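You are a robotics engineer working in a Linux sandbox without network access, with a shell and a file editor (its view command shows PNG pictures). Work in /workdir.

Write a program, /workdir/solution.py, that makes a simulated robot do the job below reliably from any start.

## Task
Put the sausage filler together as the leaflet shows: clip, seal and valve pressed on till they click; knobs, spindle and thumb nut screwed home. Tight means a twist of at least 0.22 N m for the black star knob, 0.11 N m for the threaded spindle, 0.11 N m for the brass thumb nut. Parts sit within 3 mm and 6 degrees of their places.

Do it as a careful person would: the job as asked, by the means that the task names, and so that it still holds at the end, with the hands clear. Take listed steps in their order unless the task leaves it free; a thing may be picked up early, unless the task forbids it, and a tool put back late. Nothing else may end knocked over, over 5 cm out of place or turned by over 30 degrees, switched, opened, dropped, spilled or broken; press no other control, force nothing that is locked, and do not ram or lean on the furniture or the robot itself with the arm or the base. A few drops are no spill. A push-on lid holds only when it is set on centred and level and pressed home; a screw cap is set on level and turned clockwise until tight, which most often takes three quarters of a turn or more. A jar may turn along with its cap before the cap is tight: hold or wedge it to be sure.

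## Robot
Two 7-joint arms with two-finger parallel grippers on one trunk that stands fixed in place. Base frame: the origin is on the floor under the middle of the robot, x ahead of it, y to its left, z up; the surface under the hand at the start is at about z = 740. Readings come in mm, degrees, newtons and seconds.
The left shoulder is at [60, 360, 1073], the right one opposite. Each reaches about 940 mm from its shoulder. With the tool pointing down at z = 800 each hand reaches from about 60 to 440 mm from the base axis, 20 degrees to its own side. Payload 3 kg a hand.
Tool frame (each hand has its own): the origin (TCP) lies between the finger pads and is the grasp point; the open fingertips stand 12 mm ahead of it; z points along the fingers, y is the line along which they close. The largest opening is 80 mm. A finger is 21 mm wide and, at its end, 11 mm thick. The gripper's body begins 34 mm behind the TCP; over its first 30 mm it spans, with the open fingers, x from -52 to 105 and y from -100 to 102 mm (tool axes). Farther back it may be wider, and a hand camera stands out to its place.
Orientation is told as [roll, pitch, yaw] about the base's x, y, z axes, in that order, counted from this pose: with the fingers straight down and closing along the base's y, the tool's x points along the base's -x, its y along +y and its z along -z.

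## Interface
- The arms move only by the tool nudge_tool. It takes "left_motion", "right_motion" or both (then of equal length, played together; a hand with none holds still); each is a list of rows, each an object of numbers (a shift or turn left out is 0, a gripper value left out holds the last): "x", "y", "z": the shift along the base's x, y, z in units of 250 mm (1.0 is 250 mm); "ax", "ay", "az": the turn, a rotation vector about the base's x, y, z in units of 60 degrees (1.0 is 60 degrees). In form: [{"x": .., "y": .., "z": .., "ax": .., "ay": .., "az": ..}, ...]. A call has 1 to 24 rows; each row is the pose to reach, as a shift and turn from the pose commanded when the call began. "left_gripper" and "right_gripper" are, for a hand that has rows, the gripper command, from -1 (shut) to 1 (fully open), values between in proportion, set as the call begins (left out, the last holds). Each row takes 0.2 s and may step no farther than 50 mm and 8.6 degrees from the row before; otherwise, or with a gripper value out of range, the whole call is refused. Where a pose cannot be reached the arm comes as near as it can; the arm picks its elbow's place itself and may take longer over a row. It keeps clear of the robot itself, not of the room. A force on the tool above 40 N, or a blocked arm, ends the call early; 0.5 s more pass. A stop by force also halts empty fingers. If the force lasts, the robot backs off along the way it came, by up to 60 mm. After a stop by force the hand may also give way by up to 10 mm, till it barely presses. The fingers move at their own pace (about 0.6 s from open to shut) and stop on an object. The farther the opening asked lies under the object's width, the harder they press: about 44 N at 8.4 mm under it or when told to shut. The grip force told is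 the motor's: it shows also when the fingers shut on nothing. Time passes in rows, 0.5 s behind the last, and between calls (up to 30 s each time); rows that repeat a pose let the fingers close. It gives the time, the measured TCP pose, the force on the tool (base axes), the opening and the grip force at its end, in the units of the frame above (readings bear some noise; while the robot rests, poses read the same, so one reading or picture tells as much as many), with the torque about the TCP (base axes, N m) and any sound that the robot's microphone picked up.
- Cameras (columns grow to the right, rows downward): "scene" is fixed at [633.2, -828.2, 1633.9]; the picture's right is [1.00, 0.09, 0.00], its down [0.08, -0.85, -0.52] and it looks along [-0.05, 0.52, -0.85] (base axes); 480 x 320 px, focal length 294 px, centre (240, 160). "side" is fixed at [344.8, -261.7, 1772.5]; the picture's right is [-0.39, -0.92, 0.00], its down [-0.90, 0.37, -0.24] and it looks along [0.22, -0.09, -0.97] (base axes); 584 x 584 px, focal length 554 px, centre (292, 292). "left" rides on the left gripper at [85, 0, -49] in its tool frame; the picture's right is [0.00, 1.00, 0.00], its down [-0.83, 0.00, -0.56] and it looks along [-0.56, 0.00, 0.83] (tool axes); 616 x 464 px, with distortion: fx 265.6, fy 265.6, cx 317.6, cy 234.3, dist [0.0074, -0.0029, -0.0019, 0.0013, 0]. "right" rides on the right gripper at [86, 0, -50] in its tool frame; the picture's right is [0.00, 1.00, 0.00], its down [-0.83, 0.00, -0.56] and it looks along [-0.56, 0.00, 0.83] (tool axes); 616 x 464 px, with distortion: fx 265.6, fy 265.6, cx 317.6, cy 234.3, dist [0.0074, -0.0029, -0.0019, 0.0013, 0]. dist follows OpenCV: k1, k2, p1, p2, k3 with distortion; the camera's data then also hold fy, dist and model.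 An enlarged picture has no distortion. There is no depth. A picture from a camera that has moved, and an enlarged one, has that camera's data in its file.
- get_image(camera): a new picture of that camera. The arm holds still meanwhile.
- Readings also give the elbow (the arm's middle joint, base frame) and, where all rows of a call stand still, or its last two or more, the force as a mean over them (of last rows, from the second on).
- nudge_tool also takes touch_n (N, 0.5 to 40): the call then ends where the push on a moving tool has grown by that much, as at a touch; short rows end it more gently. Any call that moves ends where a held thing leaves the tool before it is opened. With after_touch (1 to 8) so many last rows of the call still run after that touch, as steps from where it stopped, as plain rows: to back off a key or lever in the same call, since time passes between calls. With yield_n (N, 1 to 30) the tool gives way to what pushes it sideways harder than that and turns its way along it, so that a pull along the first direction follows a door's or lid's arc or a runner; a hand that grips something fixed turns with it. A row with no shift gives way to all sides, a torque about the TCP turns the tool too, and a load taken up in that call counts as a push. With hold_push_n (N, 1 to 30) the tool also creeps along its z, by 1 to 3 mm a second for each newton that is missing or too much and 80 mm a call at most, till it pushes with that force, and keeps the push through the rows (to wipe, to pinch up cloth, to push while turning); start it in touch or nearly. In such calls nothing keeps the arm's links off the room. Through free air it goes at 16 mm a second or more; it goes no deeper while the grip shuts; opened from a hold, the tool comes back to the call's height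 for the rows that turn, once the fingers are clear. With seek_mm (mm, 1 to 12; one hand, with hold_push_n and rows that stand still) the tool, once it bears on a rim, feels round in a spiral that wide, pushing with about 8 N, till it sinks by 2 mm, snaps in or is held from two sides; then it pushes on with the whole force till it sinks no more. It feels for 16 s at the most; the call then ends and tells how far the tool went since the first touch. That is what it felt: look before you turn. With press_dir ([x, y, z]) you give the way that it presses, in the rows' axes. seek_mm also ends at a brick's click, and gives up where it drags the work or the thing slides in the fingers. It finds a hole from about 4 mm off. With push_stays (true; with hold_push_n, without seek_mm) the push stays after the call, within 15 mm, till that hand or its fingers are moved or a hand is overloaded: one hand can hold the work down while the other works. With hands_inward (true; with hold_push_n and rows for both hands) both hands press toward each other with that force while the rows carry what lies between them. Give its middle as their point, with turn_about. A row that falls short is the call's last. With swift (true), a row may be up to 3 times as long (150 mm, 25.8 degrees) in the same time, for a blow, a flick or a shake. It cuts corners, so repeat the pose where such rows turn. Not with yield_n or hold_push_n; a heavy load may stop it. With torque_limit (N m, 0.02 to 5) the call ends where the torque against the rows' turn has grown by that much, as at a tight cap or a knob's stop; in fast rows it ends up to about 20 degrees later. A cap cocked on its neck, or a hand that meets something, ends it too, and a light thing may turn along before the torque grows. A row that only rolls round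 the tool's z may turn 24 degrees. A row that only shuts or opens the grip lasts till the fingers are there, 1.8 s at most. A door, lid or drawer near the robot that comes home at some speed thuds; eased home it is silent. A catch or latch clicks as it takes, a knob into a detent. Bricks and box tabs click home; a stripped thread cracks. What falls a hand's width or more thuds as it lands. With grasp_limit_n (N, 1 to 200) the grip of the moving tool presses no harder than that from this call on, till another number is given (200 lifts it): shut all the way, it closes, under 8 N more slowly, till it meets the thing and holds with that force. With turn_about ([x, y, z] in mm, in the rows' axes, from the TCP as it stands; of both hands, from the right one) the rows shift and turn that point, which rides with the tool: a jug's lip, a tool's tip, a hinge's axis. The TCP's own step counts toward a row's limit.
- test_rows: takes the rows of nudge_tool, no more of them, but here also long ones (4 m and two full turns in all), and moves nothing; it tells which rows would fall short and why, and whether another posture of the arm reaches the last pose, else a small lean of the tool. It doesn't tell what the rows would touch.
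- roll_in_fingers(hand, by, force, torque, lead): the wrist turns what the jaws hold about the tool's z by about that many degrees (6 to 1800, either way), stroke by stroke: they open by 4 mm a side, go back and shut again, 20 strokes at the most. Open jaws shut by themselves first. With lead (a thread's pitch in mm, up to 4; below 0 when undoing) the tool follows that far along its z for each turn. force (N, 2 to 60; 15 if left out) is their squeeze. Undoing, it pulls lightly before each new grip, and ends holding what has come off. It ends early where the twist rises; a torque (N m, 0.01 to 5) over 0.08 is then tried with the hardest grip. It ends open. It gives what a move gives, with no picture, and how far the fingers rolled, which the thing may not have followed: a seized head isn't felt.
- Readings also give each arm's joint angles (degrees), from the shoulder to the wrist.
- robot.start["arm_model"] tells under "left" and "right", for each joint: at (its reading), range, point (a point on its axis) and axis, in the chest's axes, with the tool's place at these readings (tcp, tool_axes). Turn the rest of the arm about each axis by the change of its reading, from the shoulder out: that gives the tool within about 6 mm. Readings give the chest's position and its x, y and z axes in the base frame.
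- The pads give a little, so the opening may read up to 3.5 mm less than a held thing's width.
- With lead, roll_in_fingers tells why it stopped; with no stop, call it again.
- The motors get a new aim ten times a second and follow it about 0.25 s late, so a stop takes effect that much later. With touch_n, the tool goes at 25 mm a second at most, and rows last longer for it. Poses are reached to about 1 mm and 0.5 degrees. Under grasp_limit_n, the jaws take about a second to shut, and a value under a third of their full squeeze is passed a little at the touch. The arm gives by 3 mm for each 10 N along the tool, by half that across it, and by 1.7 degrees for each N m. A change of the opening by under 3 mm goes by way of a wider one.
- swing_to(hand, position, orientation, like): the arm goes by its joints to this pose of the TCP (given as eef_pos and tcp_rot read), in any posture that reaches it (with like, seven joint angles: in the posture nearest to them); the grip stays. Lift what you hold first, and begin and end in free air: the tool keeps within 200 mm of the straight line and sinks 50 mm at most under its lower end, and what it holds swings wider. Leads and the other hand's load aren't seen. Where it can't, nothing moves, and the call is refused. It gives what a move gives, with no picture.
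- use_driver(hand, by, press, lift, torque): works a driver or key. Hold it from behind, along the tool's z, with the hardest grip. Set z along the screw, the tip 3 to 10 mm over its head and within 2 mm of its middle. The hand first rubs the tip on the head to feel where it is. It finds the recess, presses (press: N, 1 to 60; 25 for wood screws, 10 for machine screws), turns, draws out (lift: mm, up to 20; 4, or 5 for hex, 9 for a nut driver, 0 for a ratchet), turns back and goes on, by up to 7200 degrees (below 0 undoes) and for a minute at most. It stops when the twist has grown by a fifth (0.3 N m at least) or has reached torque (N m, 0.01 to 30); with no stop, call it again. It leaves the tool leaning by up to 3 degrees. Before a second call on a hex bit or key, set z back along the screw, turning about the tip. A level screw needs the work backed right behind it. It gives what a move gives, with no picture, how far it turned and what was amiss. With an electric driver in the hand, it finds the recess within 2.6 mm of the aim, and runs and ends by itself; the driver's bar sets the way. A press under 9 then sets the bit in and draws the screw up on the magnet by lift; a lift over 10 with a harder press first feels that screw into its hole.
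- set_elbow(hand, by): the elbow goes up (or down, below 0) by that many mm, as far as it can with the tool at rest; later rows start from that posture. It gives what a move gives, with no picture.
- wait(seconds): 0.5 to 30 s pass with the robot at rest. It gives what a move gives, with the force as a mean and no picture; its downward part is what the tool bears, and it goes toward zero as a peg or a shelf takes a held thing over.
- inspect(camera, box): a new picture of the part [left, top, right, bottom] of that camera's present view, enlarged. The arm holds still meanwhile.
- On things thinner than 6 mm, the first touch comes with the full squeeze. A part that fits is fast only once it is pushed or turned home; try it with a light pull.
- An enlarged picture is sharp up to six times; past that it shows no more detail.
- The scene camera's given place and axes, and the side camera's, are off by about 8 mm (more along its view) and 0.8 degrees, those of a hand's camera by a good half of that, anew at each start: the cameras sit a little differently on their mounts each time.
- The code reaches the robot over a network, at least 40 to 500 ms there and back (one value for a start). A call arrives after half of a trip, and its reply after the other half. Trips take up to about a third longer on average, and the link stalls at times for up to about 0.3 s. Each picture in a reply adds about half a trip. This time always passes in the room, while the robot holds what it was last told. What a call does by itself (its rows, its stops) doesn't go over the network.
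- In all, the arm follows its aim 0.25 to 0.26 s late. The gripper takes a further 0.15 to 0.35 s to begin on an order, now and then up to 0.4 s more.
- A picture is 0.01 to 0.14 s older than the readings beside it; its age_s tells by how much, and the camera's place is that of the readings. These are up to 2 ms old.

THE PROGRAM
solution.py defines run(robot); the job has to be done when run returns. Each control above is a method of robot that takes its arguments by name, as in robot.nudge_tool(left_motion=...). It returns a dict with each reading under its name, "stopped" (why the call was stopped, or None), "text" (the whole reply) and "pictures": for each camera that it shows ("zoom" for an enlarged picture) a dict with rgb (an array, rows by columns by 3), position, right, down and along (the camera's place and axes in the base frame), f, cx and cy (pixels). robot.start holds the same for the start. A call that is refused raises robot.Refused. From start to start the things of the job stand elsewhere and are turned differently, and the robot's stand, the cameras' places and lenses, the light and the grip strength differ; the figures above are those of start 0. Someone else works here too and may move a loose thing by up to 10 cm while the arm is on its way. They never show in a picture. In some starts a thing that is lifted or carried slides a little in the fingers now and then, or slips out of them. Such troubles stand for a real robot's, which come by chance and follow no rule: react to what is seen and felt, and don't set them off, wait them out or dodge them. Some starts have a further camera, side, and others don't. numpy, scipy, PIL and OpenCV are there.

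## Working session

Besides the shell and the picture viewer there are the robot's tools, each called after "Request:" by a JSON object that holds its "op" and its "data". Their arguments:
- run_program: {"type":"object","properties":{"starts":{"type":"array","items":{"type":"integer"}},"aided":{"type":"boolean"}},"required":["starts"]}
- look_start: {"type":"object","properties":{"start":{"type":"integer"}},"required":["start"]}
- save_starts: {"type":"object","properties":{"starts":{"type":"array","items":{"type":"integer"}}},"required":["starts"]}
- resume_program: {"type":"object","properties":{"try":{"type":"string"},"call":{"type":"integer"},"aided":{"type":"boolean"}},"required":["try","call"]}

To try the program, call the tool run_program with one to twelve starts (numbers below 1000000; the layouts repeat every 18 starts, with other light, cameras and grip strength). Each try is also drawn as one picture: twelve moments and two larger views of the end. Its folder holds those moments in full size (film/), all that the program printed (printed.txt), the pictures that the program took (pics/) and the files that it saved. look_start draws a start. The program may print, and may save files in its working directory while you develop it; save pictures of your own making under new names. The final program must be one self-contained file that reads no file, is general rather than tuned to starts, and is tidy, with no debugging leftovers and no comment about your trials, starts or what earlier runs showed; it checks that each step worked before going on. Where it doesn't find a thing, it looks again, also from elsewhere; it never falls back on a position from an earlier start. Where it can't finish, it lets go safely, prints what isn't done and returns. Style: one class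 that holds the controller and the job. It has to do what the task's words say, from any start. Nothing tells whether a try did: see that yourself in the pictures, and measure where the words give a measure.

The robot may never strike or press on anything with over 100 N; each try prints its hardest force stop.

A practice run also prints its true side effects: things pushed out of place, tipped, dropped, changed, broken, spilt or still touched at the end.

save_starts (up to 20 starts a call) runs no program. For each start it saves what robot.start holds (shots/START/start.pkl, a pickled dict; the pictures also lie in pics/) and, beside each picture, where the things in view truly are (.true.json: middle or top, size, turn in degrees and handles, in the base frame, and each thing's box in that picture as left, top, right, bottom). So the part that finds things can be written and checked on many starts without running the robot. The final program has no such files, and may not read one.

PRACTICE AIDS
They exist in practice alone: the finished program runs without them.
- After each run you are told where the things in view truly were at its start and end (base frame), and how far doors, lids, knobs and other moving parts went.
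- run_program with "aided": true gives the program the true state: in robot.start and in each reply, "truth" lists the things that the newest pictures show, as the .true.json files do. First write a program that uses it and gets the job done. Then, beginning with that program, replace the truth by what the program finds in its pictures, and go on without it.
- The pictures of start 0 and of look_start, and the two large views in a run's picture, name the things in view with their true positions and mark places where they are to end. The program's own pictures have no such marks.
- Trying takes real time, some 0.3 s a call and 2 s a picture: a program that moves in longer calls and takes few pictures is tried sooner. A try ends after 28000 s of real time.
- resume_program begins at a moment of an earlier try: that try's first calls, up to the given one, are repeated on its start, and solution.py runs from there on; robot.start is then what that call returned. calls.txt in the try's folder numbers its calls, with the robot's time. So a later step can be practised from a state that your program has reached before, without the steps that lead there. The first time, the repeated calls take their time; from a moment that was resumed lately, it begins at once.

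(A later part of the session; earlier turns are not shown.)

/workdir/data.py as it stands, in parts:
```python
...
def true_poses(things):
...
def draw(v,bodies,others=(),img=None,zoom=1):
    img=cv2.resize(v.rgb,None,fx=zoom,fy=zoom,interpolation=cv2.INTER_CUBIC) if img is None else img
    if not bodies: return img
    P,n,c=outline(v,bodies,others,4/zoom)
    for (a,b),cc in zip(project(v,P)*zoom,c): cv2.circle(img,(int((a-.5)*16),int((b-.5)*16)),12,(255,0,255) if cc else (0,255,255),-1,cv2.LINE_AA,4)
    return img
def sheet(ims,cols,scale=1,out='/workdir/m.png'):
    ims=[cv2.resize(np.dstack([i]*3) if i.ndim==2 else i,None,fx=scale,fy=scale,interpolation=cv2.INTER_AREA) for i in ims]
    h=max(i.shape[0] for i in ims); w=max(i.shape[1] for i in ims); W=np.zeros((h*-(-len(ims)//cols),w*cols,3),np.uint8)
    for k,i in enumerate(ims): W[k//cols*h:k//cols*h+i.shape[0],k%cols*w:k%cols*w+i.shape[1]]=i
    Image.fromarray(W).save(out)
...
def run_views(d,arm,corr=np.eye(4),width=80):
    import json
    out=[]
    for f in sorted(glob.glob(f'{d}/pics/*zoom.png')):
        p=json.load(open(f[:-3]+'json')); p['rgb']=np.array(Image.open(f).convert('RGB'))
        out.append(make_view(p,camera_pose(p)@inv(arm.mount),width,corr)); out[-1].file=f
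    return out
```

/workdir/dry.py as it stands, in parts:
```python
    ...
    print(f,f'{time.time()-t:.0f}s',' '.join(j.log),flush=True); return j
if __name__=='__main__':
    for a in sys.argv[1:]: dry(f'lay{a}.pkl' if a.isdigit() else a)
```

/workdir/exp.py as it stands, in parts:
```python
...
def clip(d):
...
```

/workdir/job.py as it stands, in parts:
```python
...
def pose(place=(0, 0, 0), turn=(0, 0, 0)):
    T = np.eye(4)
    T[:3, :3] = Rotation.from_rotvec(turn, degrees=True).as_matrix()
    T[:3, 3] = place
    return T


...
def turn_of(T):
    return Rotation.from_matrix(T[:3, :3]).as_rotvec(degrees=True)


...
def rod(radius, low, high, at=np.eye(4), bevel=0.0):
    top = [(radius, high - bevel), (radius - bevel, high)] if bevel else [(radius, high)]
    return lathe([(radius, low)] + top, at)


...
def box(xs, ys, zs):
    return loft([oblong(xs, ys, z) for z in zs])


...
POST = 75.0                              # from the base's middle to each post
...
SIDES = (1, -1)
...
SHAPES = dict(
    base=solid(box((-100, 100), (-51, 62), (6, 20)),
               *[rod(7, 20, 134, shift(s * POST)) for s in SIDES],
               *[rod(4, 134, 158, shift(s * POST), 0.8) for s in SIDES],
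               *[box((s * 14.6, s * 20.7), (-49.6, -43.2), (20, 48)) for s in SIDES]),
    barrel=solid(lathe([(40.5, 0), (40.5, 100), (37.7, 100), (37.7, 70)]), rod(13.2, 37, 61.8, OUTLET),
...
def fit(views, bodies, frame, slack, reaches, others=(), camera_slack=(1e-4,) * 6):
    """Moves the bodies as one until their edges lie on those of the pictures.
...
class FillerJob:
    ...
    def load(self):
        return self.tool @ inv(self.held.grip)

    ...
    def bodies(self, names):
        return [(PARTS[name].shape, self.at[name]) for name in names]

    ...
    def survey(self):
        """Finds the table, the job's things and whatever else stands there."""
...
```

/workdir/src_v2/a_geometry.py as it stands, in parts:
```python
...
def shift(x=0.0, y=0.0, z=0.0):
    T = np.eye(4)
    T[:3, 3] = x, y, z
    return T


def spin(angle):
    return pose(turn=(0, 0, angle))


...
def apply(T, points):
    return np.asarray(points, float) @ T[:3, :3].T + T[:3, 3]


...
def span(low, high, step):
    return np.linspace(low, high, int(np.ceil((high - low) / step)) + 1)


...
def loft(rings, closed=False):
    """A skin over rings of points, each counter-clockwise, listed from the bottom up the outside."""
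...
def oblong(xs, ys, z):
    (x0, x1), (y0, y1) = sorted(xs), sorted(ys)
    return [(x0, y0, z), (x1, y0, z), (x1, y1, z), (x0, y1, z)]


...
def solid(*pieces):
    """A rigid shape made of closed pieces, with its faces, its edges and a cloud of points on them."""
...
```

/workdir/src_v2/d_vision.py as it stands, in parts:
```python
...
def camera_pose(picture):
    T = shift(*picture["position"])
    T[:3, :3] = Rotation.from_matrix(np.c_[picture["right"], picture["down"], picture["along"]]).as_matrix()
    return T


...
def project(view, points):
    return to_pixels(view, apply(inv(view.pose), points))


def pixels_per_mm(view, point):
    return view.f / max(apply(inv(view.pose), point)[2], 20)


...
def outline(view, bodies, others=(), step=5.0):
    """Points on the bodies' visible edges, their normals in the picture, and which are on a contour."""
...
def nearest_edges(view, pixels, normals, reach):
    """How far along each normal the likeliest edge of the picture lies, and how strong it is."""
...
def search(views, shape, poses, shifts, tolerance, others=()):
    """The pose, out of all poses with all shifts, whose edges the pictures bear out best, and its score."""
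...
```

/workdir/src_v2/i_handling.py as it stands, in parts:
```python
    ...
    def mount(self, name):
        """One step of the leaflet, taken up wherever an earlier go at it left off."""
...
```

```bash
cd /workdir && export OMP_NUM_THREADS=1 && cat > t_cal.py <<'E'
from data import *
import job
for d in sorted(glob.glob('runs/029_start*')):
    st=pickle.load(open(glob.glob(d+'/state_*survey.pkl')[0],'rb')); arm=st['arms']['right']
    tr=true_poses(st['alltruth'].values()); vs=run_views(d,arm,arm.correction)
    cal=[v for v in vs if v.f>300][:5]
    T=st['at']['base'].copy(); z0=T[2,3]
    out=[]
    for zs in (5,0):
        T=st['at']['base'].copy(); T[2,3]=740; cam=np.eye(4)
        for r in ((5,4,3,2),(2,1.5,1,1)):
            mv=[Record(**{**vars(v),'pose':v.pose@cam}) for v in cal]
            f=fit(mv,[(SHAPES['base'],T)],T,(8,8,zs,0,0,3),r,(),(4,4,8,.5,.5,.5)); T=f.motion@T; cam=cam@f.camera
        out.append(f"z{T[2,3]-740:5.1f} q{f.quality:.2f} cam{cam[:3,3]} {turn_of(cam)}")
    print(d[14:].ljust(3),'%.1f'%(z0-740),' | '.join(out))
E
python3 t_cal.py
```

```text
0   -2.0 z -3.4 q0.84 cam[ 0.03 -0.57  1.22] [-0.   -0.01  0.03] | z -0.0 q0.75 cam[ 0.45  0.72 -1.6 ] [-0.02 -0.11  0.21]
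1   -1.2 z -2.2 q0.82 cam[-0.18 -0.49  0.9 ] [-0.    0.05 -0.09] | z -0.0 q0.80 cam[-0.15  0.41 -0.92] [-0.01  0.03 -0.06]
12  -1.2 z -1.9 q0.86 cam[ 0.16 -0.26  0.76] [ 0.02 -0.03  0.05] | z -0.0 q0.84 cam[-0.14  0.35 -0.81] [-0.01  0.03 -0.03]
14  -0.1 z -0.6 q0.82 cam[-0.02  0.02  0.38] [ 0.04  0.01 -0.03] | z -0.0 q0.82 cam[-0.03  0.24 -0.12] [ 0.04  0.01 -0.01]
15  -1.3 z -3.2 q0.78 cam[-0.01 -0.99  1.73] [-0.03  0.02 -0.2 ] | z -0.0 q0.75 cam[-0.25  0.79 -1.54] [ 0.1   0.06 -0.1 ]
16  -0.3 z -1.9 q0.86 cam[ 0.08 -0.66  1.39] [ 0.01 -0.02  0.07] | z -0.0 q0.86 cam[ 0.03  0.27 -0.31] [ 0.03 -0.01  0.04]
17  -0.9 z -1.7 q0.79 cam[-0.16 -0.33  0.61] [ 0.01  0.05 -0.07] | z -0.0 q0.78 cam[ 0.13  0.48 -1.09] [ 0.05 -0.01  0.05]
2   -0.8 z -3.3 q0.84 cam[ 0.11 -1.04  2.29] [-0.02 -0.02  0.04] | z -0.0 q0.85 cam[-0.09  0.54 -0.86] [ 0.04  0.02 -0.02]
5   -2.5 z -3.6 q0.84 cam[ 0.12 -0.53  0.95] [-0.01 -0.03  0.06] | z -0.0 q0.79 cam[ 0.06  1.02 -2.17] [ 0.01 -0.03  0.15]
6   -0.0 z -0.4 q0.87 cam[-0.07 -0.09  0.33] [0.01 0.01 0.02] | z -0.0 q0.87 cam[-0.09  0.07 -0.01] [0.01 0.02 0.02]
8   -1.6 z -3.6 q0.85 cam[ 0.03 -0.8   1.65] [ 0.01 -0.01 -0.01] | z -0.0 q0.82 cam[-0.26  1.06 -1.55] [0.1  0.05 0.02]
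9   -2.1 z -4.2 q0.82 cam[ 0.15 -0.94  1.81] [-0.01 -0.03  0.07] | z -0.0 q0.75 cam[-0.23  0.88 -1.97] [0.02 0.06 0.01]
```

```bash
cd /workdir && export OMP_NUM_THREADS=1 && cat > t_cal2.py <<'E'
from data import *
d='runs/029_start9'
st=pickle.load(open(glob.glob(d+'/state_*survey.pkl')[0],'rb')); arm=st['arms']['right']
vs=run_views(d,arm,arm.correction); cal=[v for v in vs if v.f>300][:5]
T=st['at']['base'].copy(); T[2,3]=740; cam=np.eye(4)
for r in ((5,4,3,2),(2,1.5,1,1)):
    mv=[Record(**{**vars(v),'pose':v.pose@cam}) for v in cal]
    f=fit(mv,[(SHAPES['base'],T)],T,(8,8,0,0,0,3),r,(),(4,4,8,.5,.5,.5)); T=f.motion@T; cam=cam@f.camera
mv=[Record(**{**vars(v),'pose':v.pose@cam}) for v in cal]
sheet([draw(v,[(SHAPES['base'],T)],zoom=1.6)[:,80:900] for v in (mv[0],mv[1],mv[2],mv[4])],2,1)
E
python3 t_cal2.py
```

```text
(no output)
```

View /workdir/m.png

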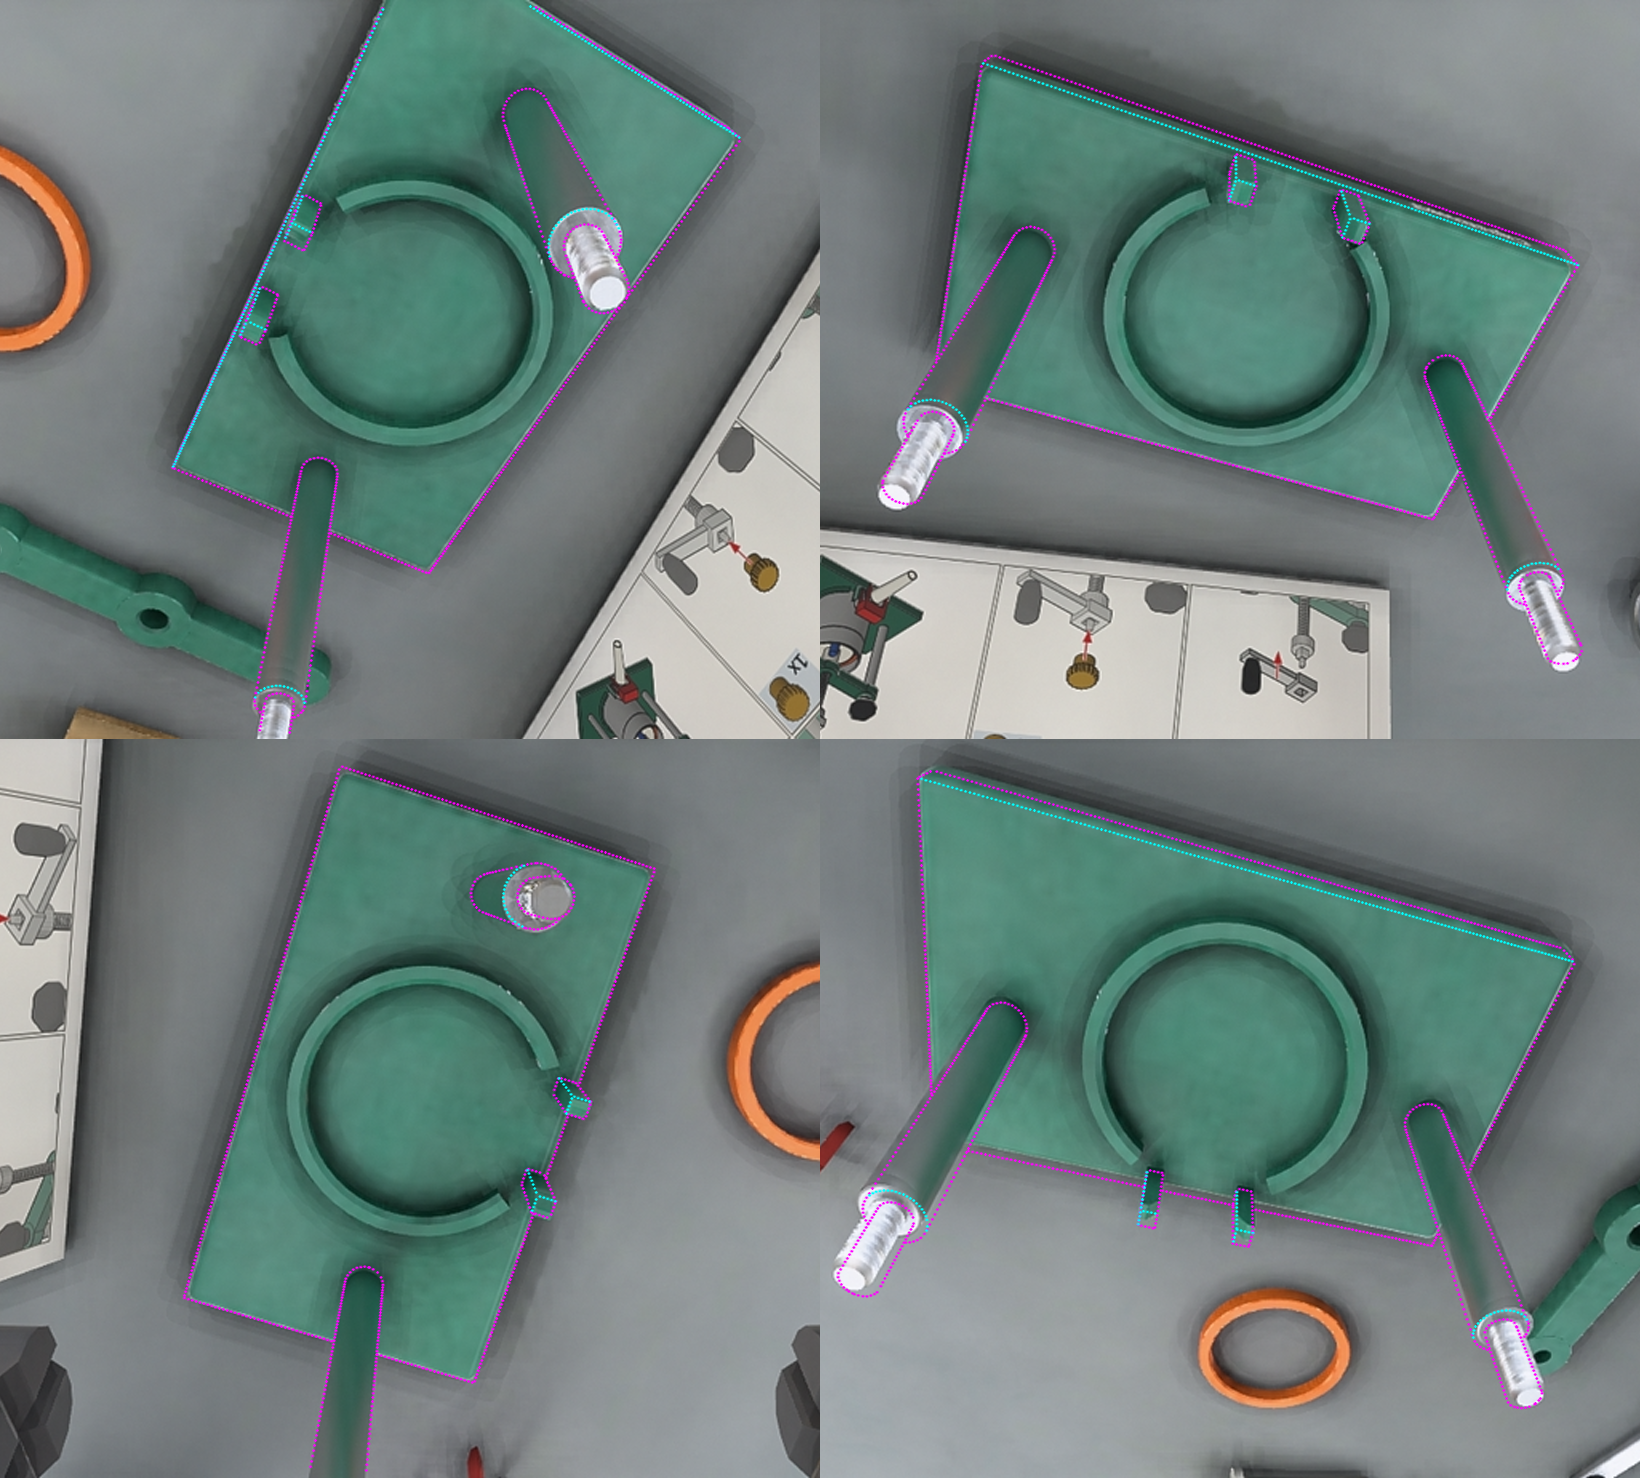

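```bash
cd /workdir && export OMP_NUM_THREADS=1 && cat > tune.py <<'E'
from data import *
def misfit(v,shape,T,others=()):
    P,n,c=outline(v,[(shape,T)],others,4.)
    if len(P)<10: return 0.,0
    sc=pixels_per_mm(v,P.mean(0)); o,s=nearest_edges(v,project(v,P),n,int(np.clip(1.8*sc,3,20)))
    w=np.where(c,1,.4); good=np.minimum(s/8,1)/(1+(o/sc/.35)**2)
    return (w*good).sum()/w.sum(),1
def score(cases,shape,slack):
    tot=0
    for c in cases:
        f=fit([c.v],[(shape,c.T)],c.T,slack,(1.5,1,1),c.others); c.new=f.motion@c.T
        tot+=misfit(c.v,shape,c.new,c.others)[0]
    return tot/len(cases)
def tune(make,p,cases,slack=(3,3,3,1,1,1),steps=(.6,.3),fixed=()):
    for _ in range(2):
        best=score(cases,make(**p),slack)
        for c in cases: c.T=c.new
    print('start %.4f'%best,flush=True)
    for st in steps:
        for k in p:
            if k in fixed: continue
            for sg in (1,-1):
                moved=False
                while True:
                    q={**p,k:round(p[k]+sg*st,2)}
                    try: s=score(cases,make(**q),slack)
                    except Exception as e: break
                    if s<=best+2e-4: break
                    best,moved=s,True; p.update(q)
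                    for c in cases: c.T=c.new
                if moved: break
        print('%.4f'%best,p,flush=True)
    return p
E
cat > t_base.py <<'E'
from tune import *
def make(X=100,Y0=51,Y1=62,c=1.5,z0=6,rp=7,zs=134,zt=158,rs=4,b=.8,ri=41.5,ro=46,zr=28):
    plate=loft([oblong((-X+i,X-i),(-Y0+i,Y1-i),z) for i,z in ((c,z0),(0,z0+c),(0,20-c),(c,20))])
    a=np.radians(span(-55,235,12))
    ring=loft([[(r*np.cos(t),r*np.sin(t),z) for r,z in ((ri,19),(ri,zr),(ro,zr),(ro,19))] for t in a])
    return solid(plate,ring,*[rod(rp,20,zs,shift(s*POST)) for s in SIDES],*[rod(rs,zs,zt,shift(s*POST),b) for s in SIDES],*[box((s*14.6,s*20.7),(-49.6,-43.2),(20,48)) for s in SIDES])
if __name__=='__main__':
    cases=[]
    for d in sorted(glob.glob('runs/029_start*'))[::2]:
        st=pickle.load(open(glob.glob(d+'/state_*survey.pkl')[0],'rb')); arm=st['arms']['right']
        for v in [v for v in run_views(d,arm,arm.correction) if v.f>300][:5]:
            T=st['at']['base']; T=fit([v],[(make(),T)],T,(3,3,3,1,1,1),(4,3,2,1.5)).motion@T
            cases.append(Record(v=v,T=T,others=()))
    p=tune(make,dict(c=1.5,ri=41.5,ro=46,zr=28,X=100,Y0=51,Y1=62,z0=6,rp=7,zs=134,zt=158,rs=4,b=.8),cases,steps=(.6,.3,.15))
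    sheet([draw(c.v,[(make(**p),c.T)],zoom=1.6)[:,80:900] for c in cases[-4:-2]],2,1)
E
time python3 t_base.py
```

```text
start 0.6108
0.7252 {'c': 1.5, 'ri': 41.5, 'ro': 48.4, 'zr': 28, 'X': 100, 'Y0': 51, 'Y1': 62, 'z0': 6.6, 'rp': 7, 'zs': 134.6, 'zt': 157.4, 'rs': 4, 'b': 0.8}
0.7265 {'c': 1.5, 'ri': 41.8, 'ro': 48.4, 'zr': 27.7, 'X': 100, 'Y0': 51, 'Y1': 62, 'z0': 6.6, 'rp': 7, 'zs': 134.6, 'zt': 157.4, 'rs': 4, 'b': 0.8}
0.7380 {'c': 1.65, 'ri': 41.65, 'ro': 48.25, 'zr': 28.15, 'X': 100, 'Y0': 51, 'Y1': 62, 'z0': 6.6, 'rp': 6.85, 'zs': 134.9, 'zt': 157.55, 'rs': 3.85, 'b': 0.65}
real	0m58.578s
user	0m57.959s
sys	0m0.547s
```

View /workdir/m.png

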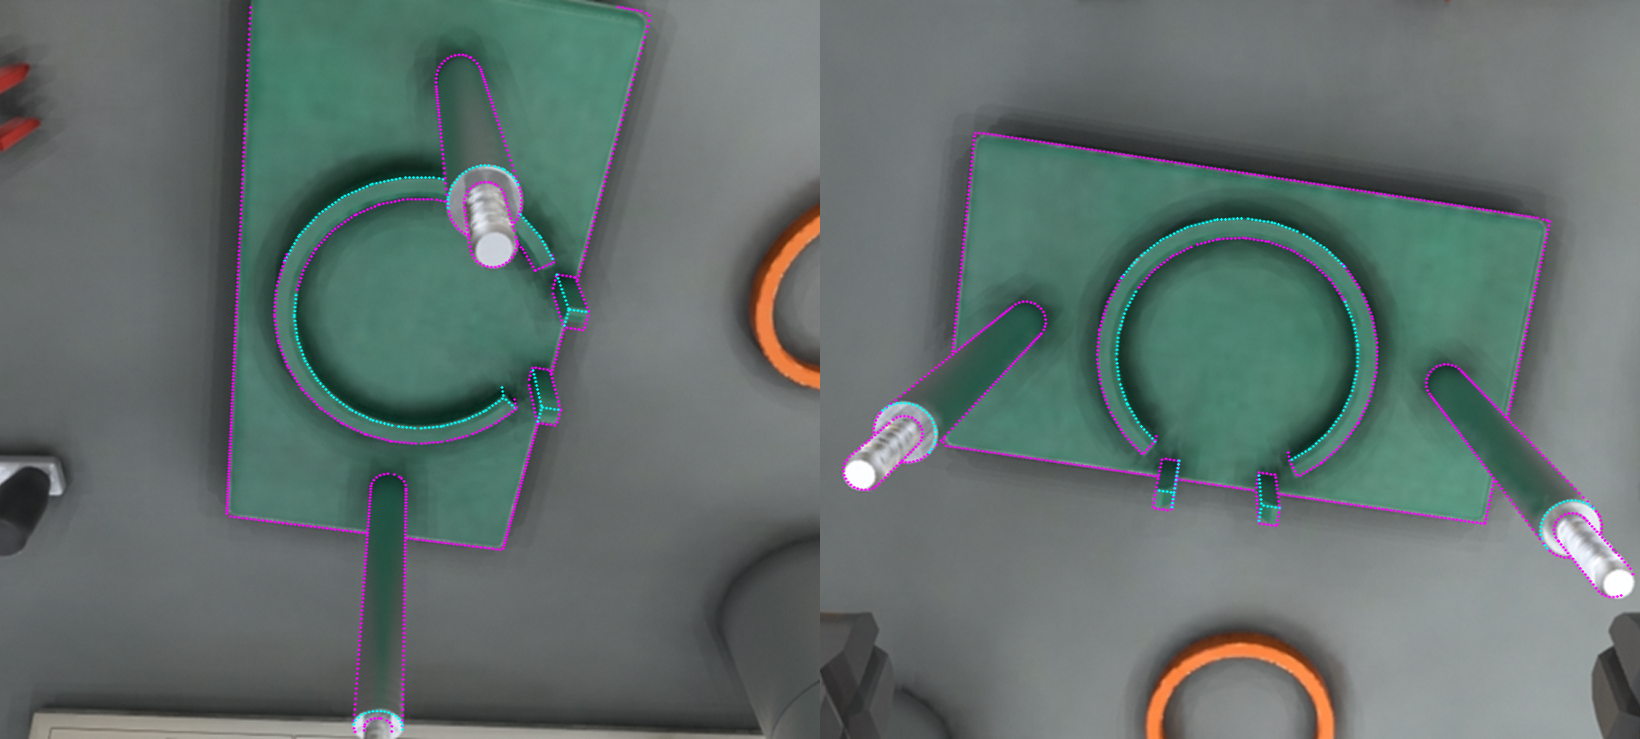

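```bash
cd /workdir && export OMP_NUM_THREADS=1 && cat > t_he.py <<'E'
from t_base import *
from scipy.optimize import least_squares
S=make(c=1.6,ri=41.7,ro=48.2,zr=28,z0=6.5,zs=134.5,zt=157.7,b=.7,rp=6.9,rs=3.9)
for d in sorted(glob.glob('runs/029_start*'))[:8]:
    st=pickle.load(open(glob.glob(d+'/state_*survey.pkl')[0],'rb')); arm=st['arms']['right']
    vs=[v for v in run_views(d,arm,arm.correction) if v.f>300][:5]; B=st['at']['base'].copy(); B[2,3]=740; Cs=[]
    for v in vs:
        T=B
        for r in ((5,4,3,2,1.5),(1.5,1,1)): f=fit([v],[(S,T)],T,(5,5,5,2,2,2),r); T=f.motion@T
        Cs.append(inv(T)@v.pose)
    def res(x):
        X=pose(x[:3],x[3:6]); b=B@pose(x[6:9],(x[10],x[11],x[9])); out=[]
        for v,C in zip(vs,Cs):
            E=b@C@inv(v.pose@X); m=apply(b,(0,0,70)); out.append(np.r_[apply(E,m)-m,turn_of(E)*4])
        return np.concatenate(out+[x[10:]*100])
    r=least_squares(res,np.zeros(12)); R=r.fun[:-2].reshape(-1,6)/[1,1,1,4,4,4]
    print(d[14:],'q%.2f'%f.quality,'z %.1f'%r.x[8],'rms',np.sqrt((R**2).mean(0)),'mean rot',R.mean(0)[3:],'cam',r.x[:6])
    if d.endswith(('t0','t15')): print(R)
E
python3 t_he.py
```

```text
0 q0.88 z -3.7 rms [0.38 0.67 0.67 0.05 0.06 0.06] mean rot [ 0.03  0.01 -0.  ] cam [ 0.68 -0.73  2.87  0.09 -0.12  0.27]
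[[-0.47 -0.51 -0.67  0.06 -0.03 -0.05]
 [-0.18  0.27 -0.21 -0.    0.09  0.08]
 [ 0.29  0.96  0.46  0.05 -0.06 -0.06]
 [ 0.58 -0.96  1.06 -0.04 -0.   -0.03]
 [-0.22  0.24 -0.63  0.09  0.07  0.06]]
1 q0.88 z -1.9 rms [0.27 0.71 0.43 0.06 0.06 0.04] mean rot [-0.04 -0.05  0.  ] cam [ 0.17 -0.99  2.27 -0.01 -0.06  0.17]
12 q0.88 z -1.9 rms [0.3  0.29 0.75 0.03 0.01 0.07] mean rot [-0.02 -0.   -0.  ] cam [-0.18 -0.62  1.99  0.03  0.02 -0.01]
14 q0.90 z -0.8 rms [0.34 0.44 0.51 0.09 0.06 0.06] mean rot [-0.02  0.01  0.  ] cam [ 0.47 -0.55  2.27  0.05 -0.12  0.16]
15 q0.86 z -2.9 rms [0.35 0.46 0.92 0.07 0.05 0.04] mean rot [ 0.05  0.03 -0.  ] cam [-0.28 -1.18  2.89 -0.02  0.05 -0.11]
[[ 0.26  0.46 -1.54  0.1  -0.03  0.03]
 [ 0.46 -0.58  0.44 -0.    0.04 -0.05]
 [-0.58 -0.21 -0.54  0.09  0.06  0.05]
 [-0.07 -0.29  0.89  0.08  0.07  0.01]
 [-0.07  0.63  0.76 -0.03 -0.01 -0.03]]
16 q0.94 z -0.7 rms [0.43 0.39 0.34 0.06 0.09 0.05] mean rot [0.03 0.07 0.  ] cam [ 0.13 -0.76  2.01 -0.02 -0.   -0.08]
17 q0.86 z -0.7 rms [0.44 0.43 0.86 0.03 0.05 0.07] mean rot [0.02 0.02 0.  ] cam [-0.42 -0.29  1.21  0.02  0.08 -0.09]
2 q0.87 z -2.8 rms [0.12 0.22 0.64 0.04 0.08 0.05] mean rot [0.02 0.07 0.  ] cam [ 0.13 -1.66  3.56 -0.09 -0.04  0.13]
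```

```bash
cd /workdir && export OMP_NUM_THREADS=1 && cat > t_pad.py <<'E'
from data import *
for s in (216,218):
    ps=load(s,'cal*')[:6]
    print([ (inv(p['tool'])@camera_pose(p))[:3,3].round(1).tolist() for p in ps])
d='runs/029_start6'; st=pickle.load(open(glob.glob(d+'/state_*survey.pkl')[0],'rb')); arm=st['arms']['right']
vs=run_views(d,arm,arm.correction)
print([(i,int(v.f)) for i,v in enumerate(vs)][:60])
v=vs[2]; a=cv2.resize(v.rgb[280:464,130:330],None,fx=4,fy=4,interpolation=cv2.INTER_CUBIC)
b=cv2.resize(np.array(Image.open('runs/029_start12/o020_load_clip.jpg'))[150:,:300],None,fx=2.3,fy=2.3)
sheet([a,b],2)
E
python3 t_pad.py
```

```text
[[87.1, -0.5, -50.2], [86.7, -0.1, -48.8], [87.5, 0.5, -50.4], [85.8, 1.1, -50.9], [84.4, 1.6, -50.0], [87.0, -0.6, -50.3]]
[[86.6, 0.5, -51.6], [86.7, -0.0, -49.8], [84.0, -1.2, -49.7], [85.7, 0.3, -50.1], [86.1, -1.0, -49.0], [86.7, 0.4, -51.4]]
[(0, 264), (1, 264), (2, 264), (3, 264), (4, 264), (5, 541), (6, 541), (7, 542), (8, 539), (9, 537), (10, 1144), (11, 1148), (12, 264), (13, 274), (14, 264), (15, 264), (16, 419), (17, 365), (18, 264), (19, 275), (20, 264), (21, 495), (22, 264), (23, 402), (24, 321), (25, 305), (26, 410), (27, 417), (28, 353), (29, 497), (30, 264), (31, 477), (32, 332), (33, 341), (34, 290), (35, 490), (36, 308), (37, 264), (38, 856), (39, 594), (40, 569), (41, 370), (42, 780), (43, 332), (44, 575), (45, 264), (46, 446), (47, 354), (48, 350), (49, 274), (50, 438), (51, 266), (52, 718), (53, 264), (54, 524), (55, 378), (56, 264), (57, 264), (58, 264), (59, 264)]
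```

View /workdir/m.png

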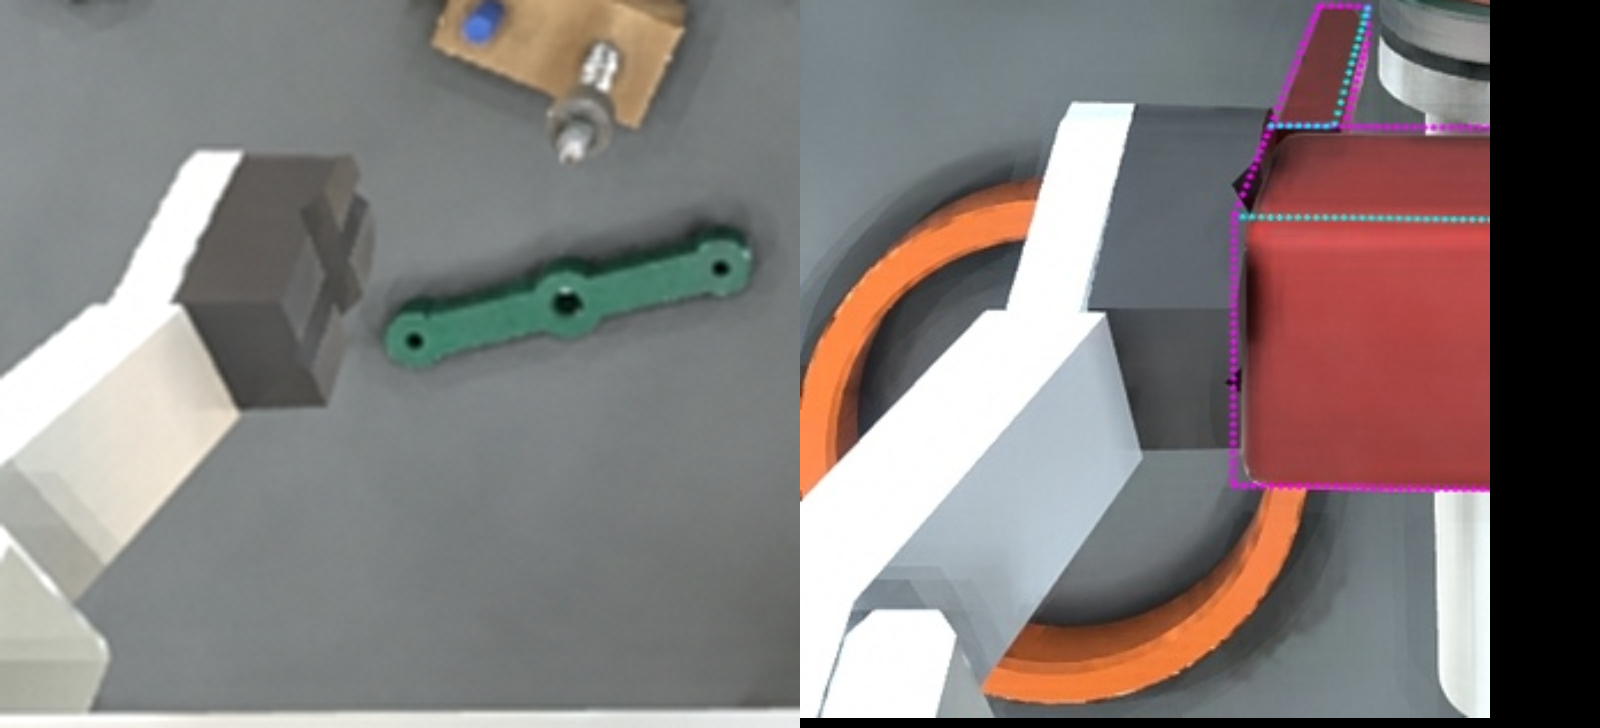

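```bash
cd /workdir && export OMP_NUM_THREADS=1 && cat > t_rep.py <<'E'
from data import *
from t_base import make
import re
S=make(c=1.6,ri=41.7,ro=48.2,zr=28,z0=6.5,zs=134.5,zt=157.7,b=.7,rp=6.9,rs=3.9)
st=pickle.load(open('runs/029_start12/state_183_piston.pkl','rb')); arm=st['arms']['right']
L=[l for l in open('runs/030_start12/log.txt') if 'cum' in l]
cum=np.array([[float(x) for x in re.search(r'cum \[(.*?)\]',l).group(1).split()] for l in L])
vs=run_views('runs/030_start12',arm,arm.correction,21)[-len(L):]
B=st['at']['base']; bodies=[(S,B),(SHAPES['barrel'],st['at']['barrel'])]; out=[]
for v in vs:
    f=fit([v],bodies,B,(5,5,5,.3,.3,.5),(5,3,2,1.2,1,1)); out.append((inv(f.motion)@v.pose@inv(arm.mount))[:3,3])
D=np.array(out)-cum; D-=D.mean(0); G=np.array([v.pose[:3,3] for v in vs])-cum
for l,d in list(zip(L,D))[:16]: print(l.split()[2],d)
print('true-cmd sd',D.std(0),'given camera - cmd sd',G.std(0))
E
python3 t_rep.py
```

```text
up30 [-1.05 -0.05  0.32]
side [-1.21  0.15  0.31]
down [-0.08  0.33 -0.32]
up [-0.13  0.3   0.34]
side [-0.39  0.38  0.95]
down [-0.27 -0.25  0.85]
up [ 0.19  0.74 -0.94]
side [ 0.39 -0.02 -2.57]
down [-0.62  0.12  0.4 ]
up [-1.09  0.61  0.76]
side [-0.12  0.01 -1.39]
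down [-0.12  0.43  1.25]
up [-0.43  0.02  0.11]
side [-0.06  0.04  0.47]
down [ 0.35  0.54 -1.28]
up [ 0.61  0.23 -0.35]
true-cmd sd [0.82 0.52 0.93] given camera - cmd sd [0.72 0.73 0.63]
```

```bash
cd /workdir && export OMP_NUM_THREADS=1 && cat >> t_rep.py <<'E'
R=Rotation.from_matrix([v.pose[:3,:3] for v in vs]).mean().as_matrix(); c0=G.mean(0)
for v,c in zip(vs,cum): v.pose=np.eye(4); v.pose[:3,:3]=R; v.pose[:3,3]=c0+c
import job
f=fit(vs[::4],bodies[:1],B,(5,5,5,1,1,1),(5,3,2,1.2,1,1),bodies[1:]); B=f.motion@B; print(f.quality)
f=fit(vs[::4],bodies[1:],bodies[1][1],(5,5,5,1,1,1),(5,3,2,1.2,1,1),[(S,B)]); bodies=[(S,B),(SHAPES['barrel'],f.motion@bodies[1][1])]; print(f.quality)
D=[]
for v in vs:
    f=fit([v],bodies,B,(5,5,5,.1,.1,.1),(2,1.2,1,1)); D.append(apply(inv(f.motion),apply(B,(0,0,120)))-apply(B,(0,0,120)))
for l,d in list(zip(L,D))[:14]: print(l.split()[2],d)
print(np.std(D,0))
E
python3 t_rep.py | tail -17
```

```text
0.8289179699968082
0.7163153070577452
up30 [-0.54 -0.   -0.23]
side [-0.7   0.21 -0.27]
down [ 0.35  0.36 -0.43]
up [0.18 0.29 0.28]
side [0.16 0.3  0.39]
down [ 0.04 -0.1   0.41]
up [ 0.21  0.63 -0.54]
side [-0.26  0.06 -0.7 ]
down [-0.17  0.21  0.05]
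up [-0.43  0.55  0.2 ]
side [-0.54  0.29  0.22]
down [-0.56  0.47  0.65]
up [-0.04  0.07 -0.09]
side [0.03 0.11 0.66]
[0.36 0.37 0.36]
```

```bash
cd /workdir && export OMP_NUM_THREADS=1 && cat > t_pad.py <<'E'
from tune import *
from t_base import make as mkbase
S=mkbase(c=1.6,ri=41.7,ro=48.2,zr=28,z0=6.5,zs=134.5,zt=157.7,b=.7,rp=6.9,rs=3.9)
def make(a=10,y0=1,y1=10.5,z0=-9,z1=9,y2=13.5,y3=15,y4=10,y5=17,b=10.5,y6=17,y7=29,x0=0):
    ps=[box((-a,a),(y0,y1),(z0,z1)),loft([oblong((-a,a),(y1+.01,y3),z0),oblong((-a,a),(y1+.01,y2),z1)]),loft([oblong((-b,b),(y6,y7),-25),oblong((-b,b),(y4,y5),z0-.01)])]
    return solid(*[(apply(spin(s)@shift(y=40),v),f) for v,f in ps for s in (0,180)])
cases=[]
for d in sorted(glob.glob('runs/029_start*')):
    st=pickle.load(open(glob.glob(d+'/state_*survey.pkl')[0],'rb')); arm=st['arms']['right']
    vs=run_views(d,arm,arm.correction); cal=[v for v in vs if v.f>300][:5]
    T=st['at']['base'].copy(); T[2,3]=740; cam=np.eye(4)
    for r in ((5,4,3,2),(2,1.5,1,1)):
        mv=[Record(**{**vars(v),'pose':v.pose@cam}) for v in cal]
        f=fit(mv,[(S,T)],T,(8,8,0,0,0,3),r,(),(4,4,8,.5,.5,.5)); T=f.motion@T; cam=cam@f.camera
    M=arm.mount.copy(); M[:3,3]=(86,0,-50)
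    for v in vs[1:4:2]:
        v.pose=M@arm.correction@cam; v.gripper=[]; cases.append(Record(v=v,T=np.eye(4),others=(),d=d))
for c in cases: c.T=fit([c.v],[(make(),c.T)],c.T,(2,2,2,.1,.1,.1),(3,3,2,1.5)).motion
import inspect
p={k:v.default for k,v in inspect.signature(make).parameters.items()}
p=tune(make,p,cases,(2,2,2,.1,.1,.1),(1.5,1,.5,.25),('x0',))
for c in cases[::2]: print(c.d[14:],c.T[:3,3])
O=np.array([c.T[:3,3] for c in cases]); print(O.mean(0),O.std(0))
sheet([draw(c.v,[(make(**p),c.T)],zoom=3)[800:,330:1600] for c in cases[14:17:2]],1,1)
E
python3 t_pad.py
```

```text
start 0.3166
0.4740 {'a': 8.5, 'y0': 1, 'y1': 10.5, 'z0': -9, 'z1': 10.5, 'y2': 16.5, 'y3': 15, 'y4': 10, 'y5': 17, 'b': 10.5, 'y6': 20.0, 'y7': 27.5, 'x0': 0}
0.5329 {'a': 8.5, 'y0': 1, 'y1': 10.5, 'z0': -8, 'z1': 10.5, 'y2': 15.5, 'y3': 16, 'y4': 10, 'y5': 17, 'b': 10.5, 'y6': 20.0, 'y7': 27.5, 'x0': 0}
0.5668 {'a': 8.5, 'y0': 0.5, 'y1': 10.5, 'z0': -8, 'z1': 10.5, 'y2': 15.5, 'y3': 15.5, 'y4': 10, 'y5': 16.5, 'b': 10.5, 'y6': 20.0, 'y7': 28.0, 'x0': 0}
0.5965 {'a': 8.5, 'y0': 0.5, 'y1': 10.5, 'z0': -7.75, 'z1': 10.25, 'y2': 15.5, 'y3': 15.75, 'y4': 10, 'y5': 16.25, 'b': 10.25, 'y6': 19.5, 'y7': 28.0, 'x0': 0}
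0 [-1.78  0.34  0.89]
1 [-1.6   0.27 -0.06]
12 [-1.38  0.2   1.14]
14 [-0.86  0.57  0.6 ]
15 [-1.43  0.39  0.27]
16 [-1.61 -0.29  0.27]
17 [-1.81  0.32  0.42]
2 [-1.53  0.59  0.47]
5 [-0.76  0.57  0.53]
6 [-1.65  0.26  1.51]
8 [-1.21  0.06 -0.09]
9 [-1.71  0.86  0.01]
[-1.44  0.35  0.48] [0.32 0.28 0.46]
```

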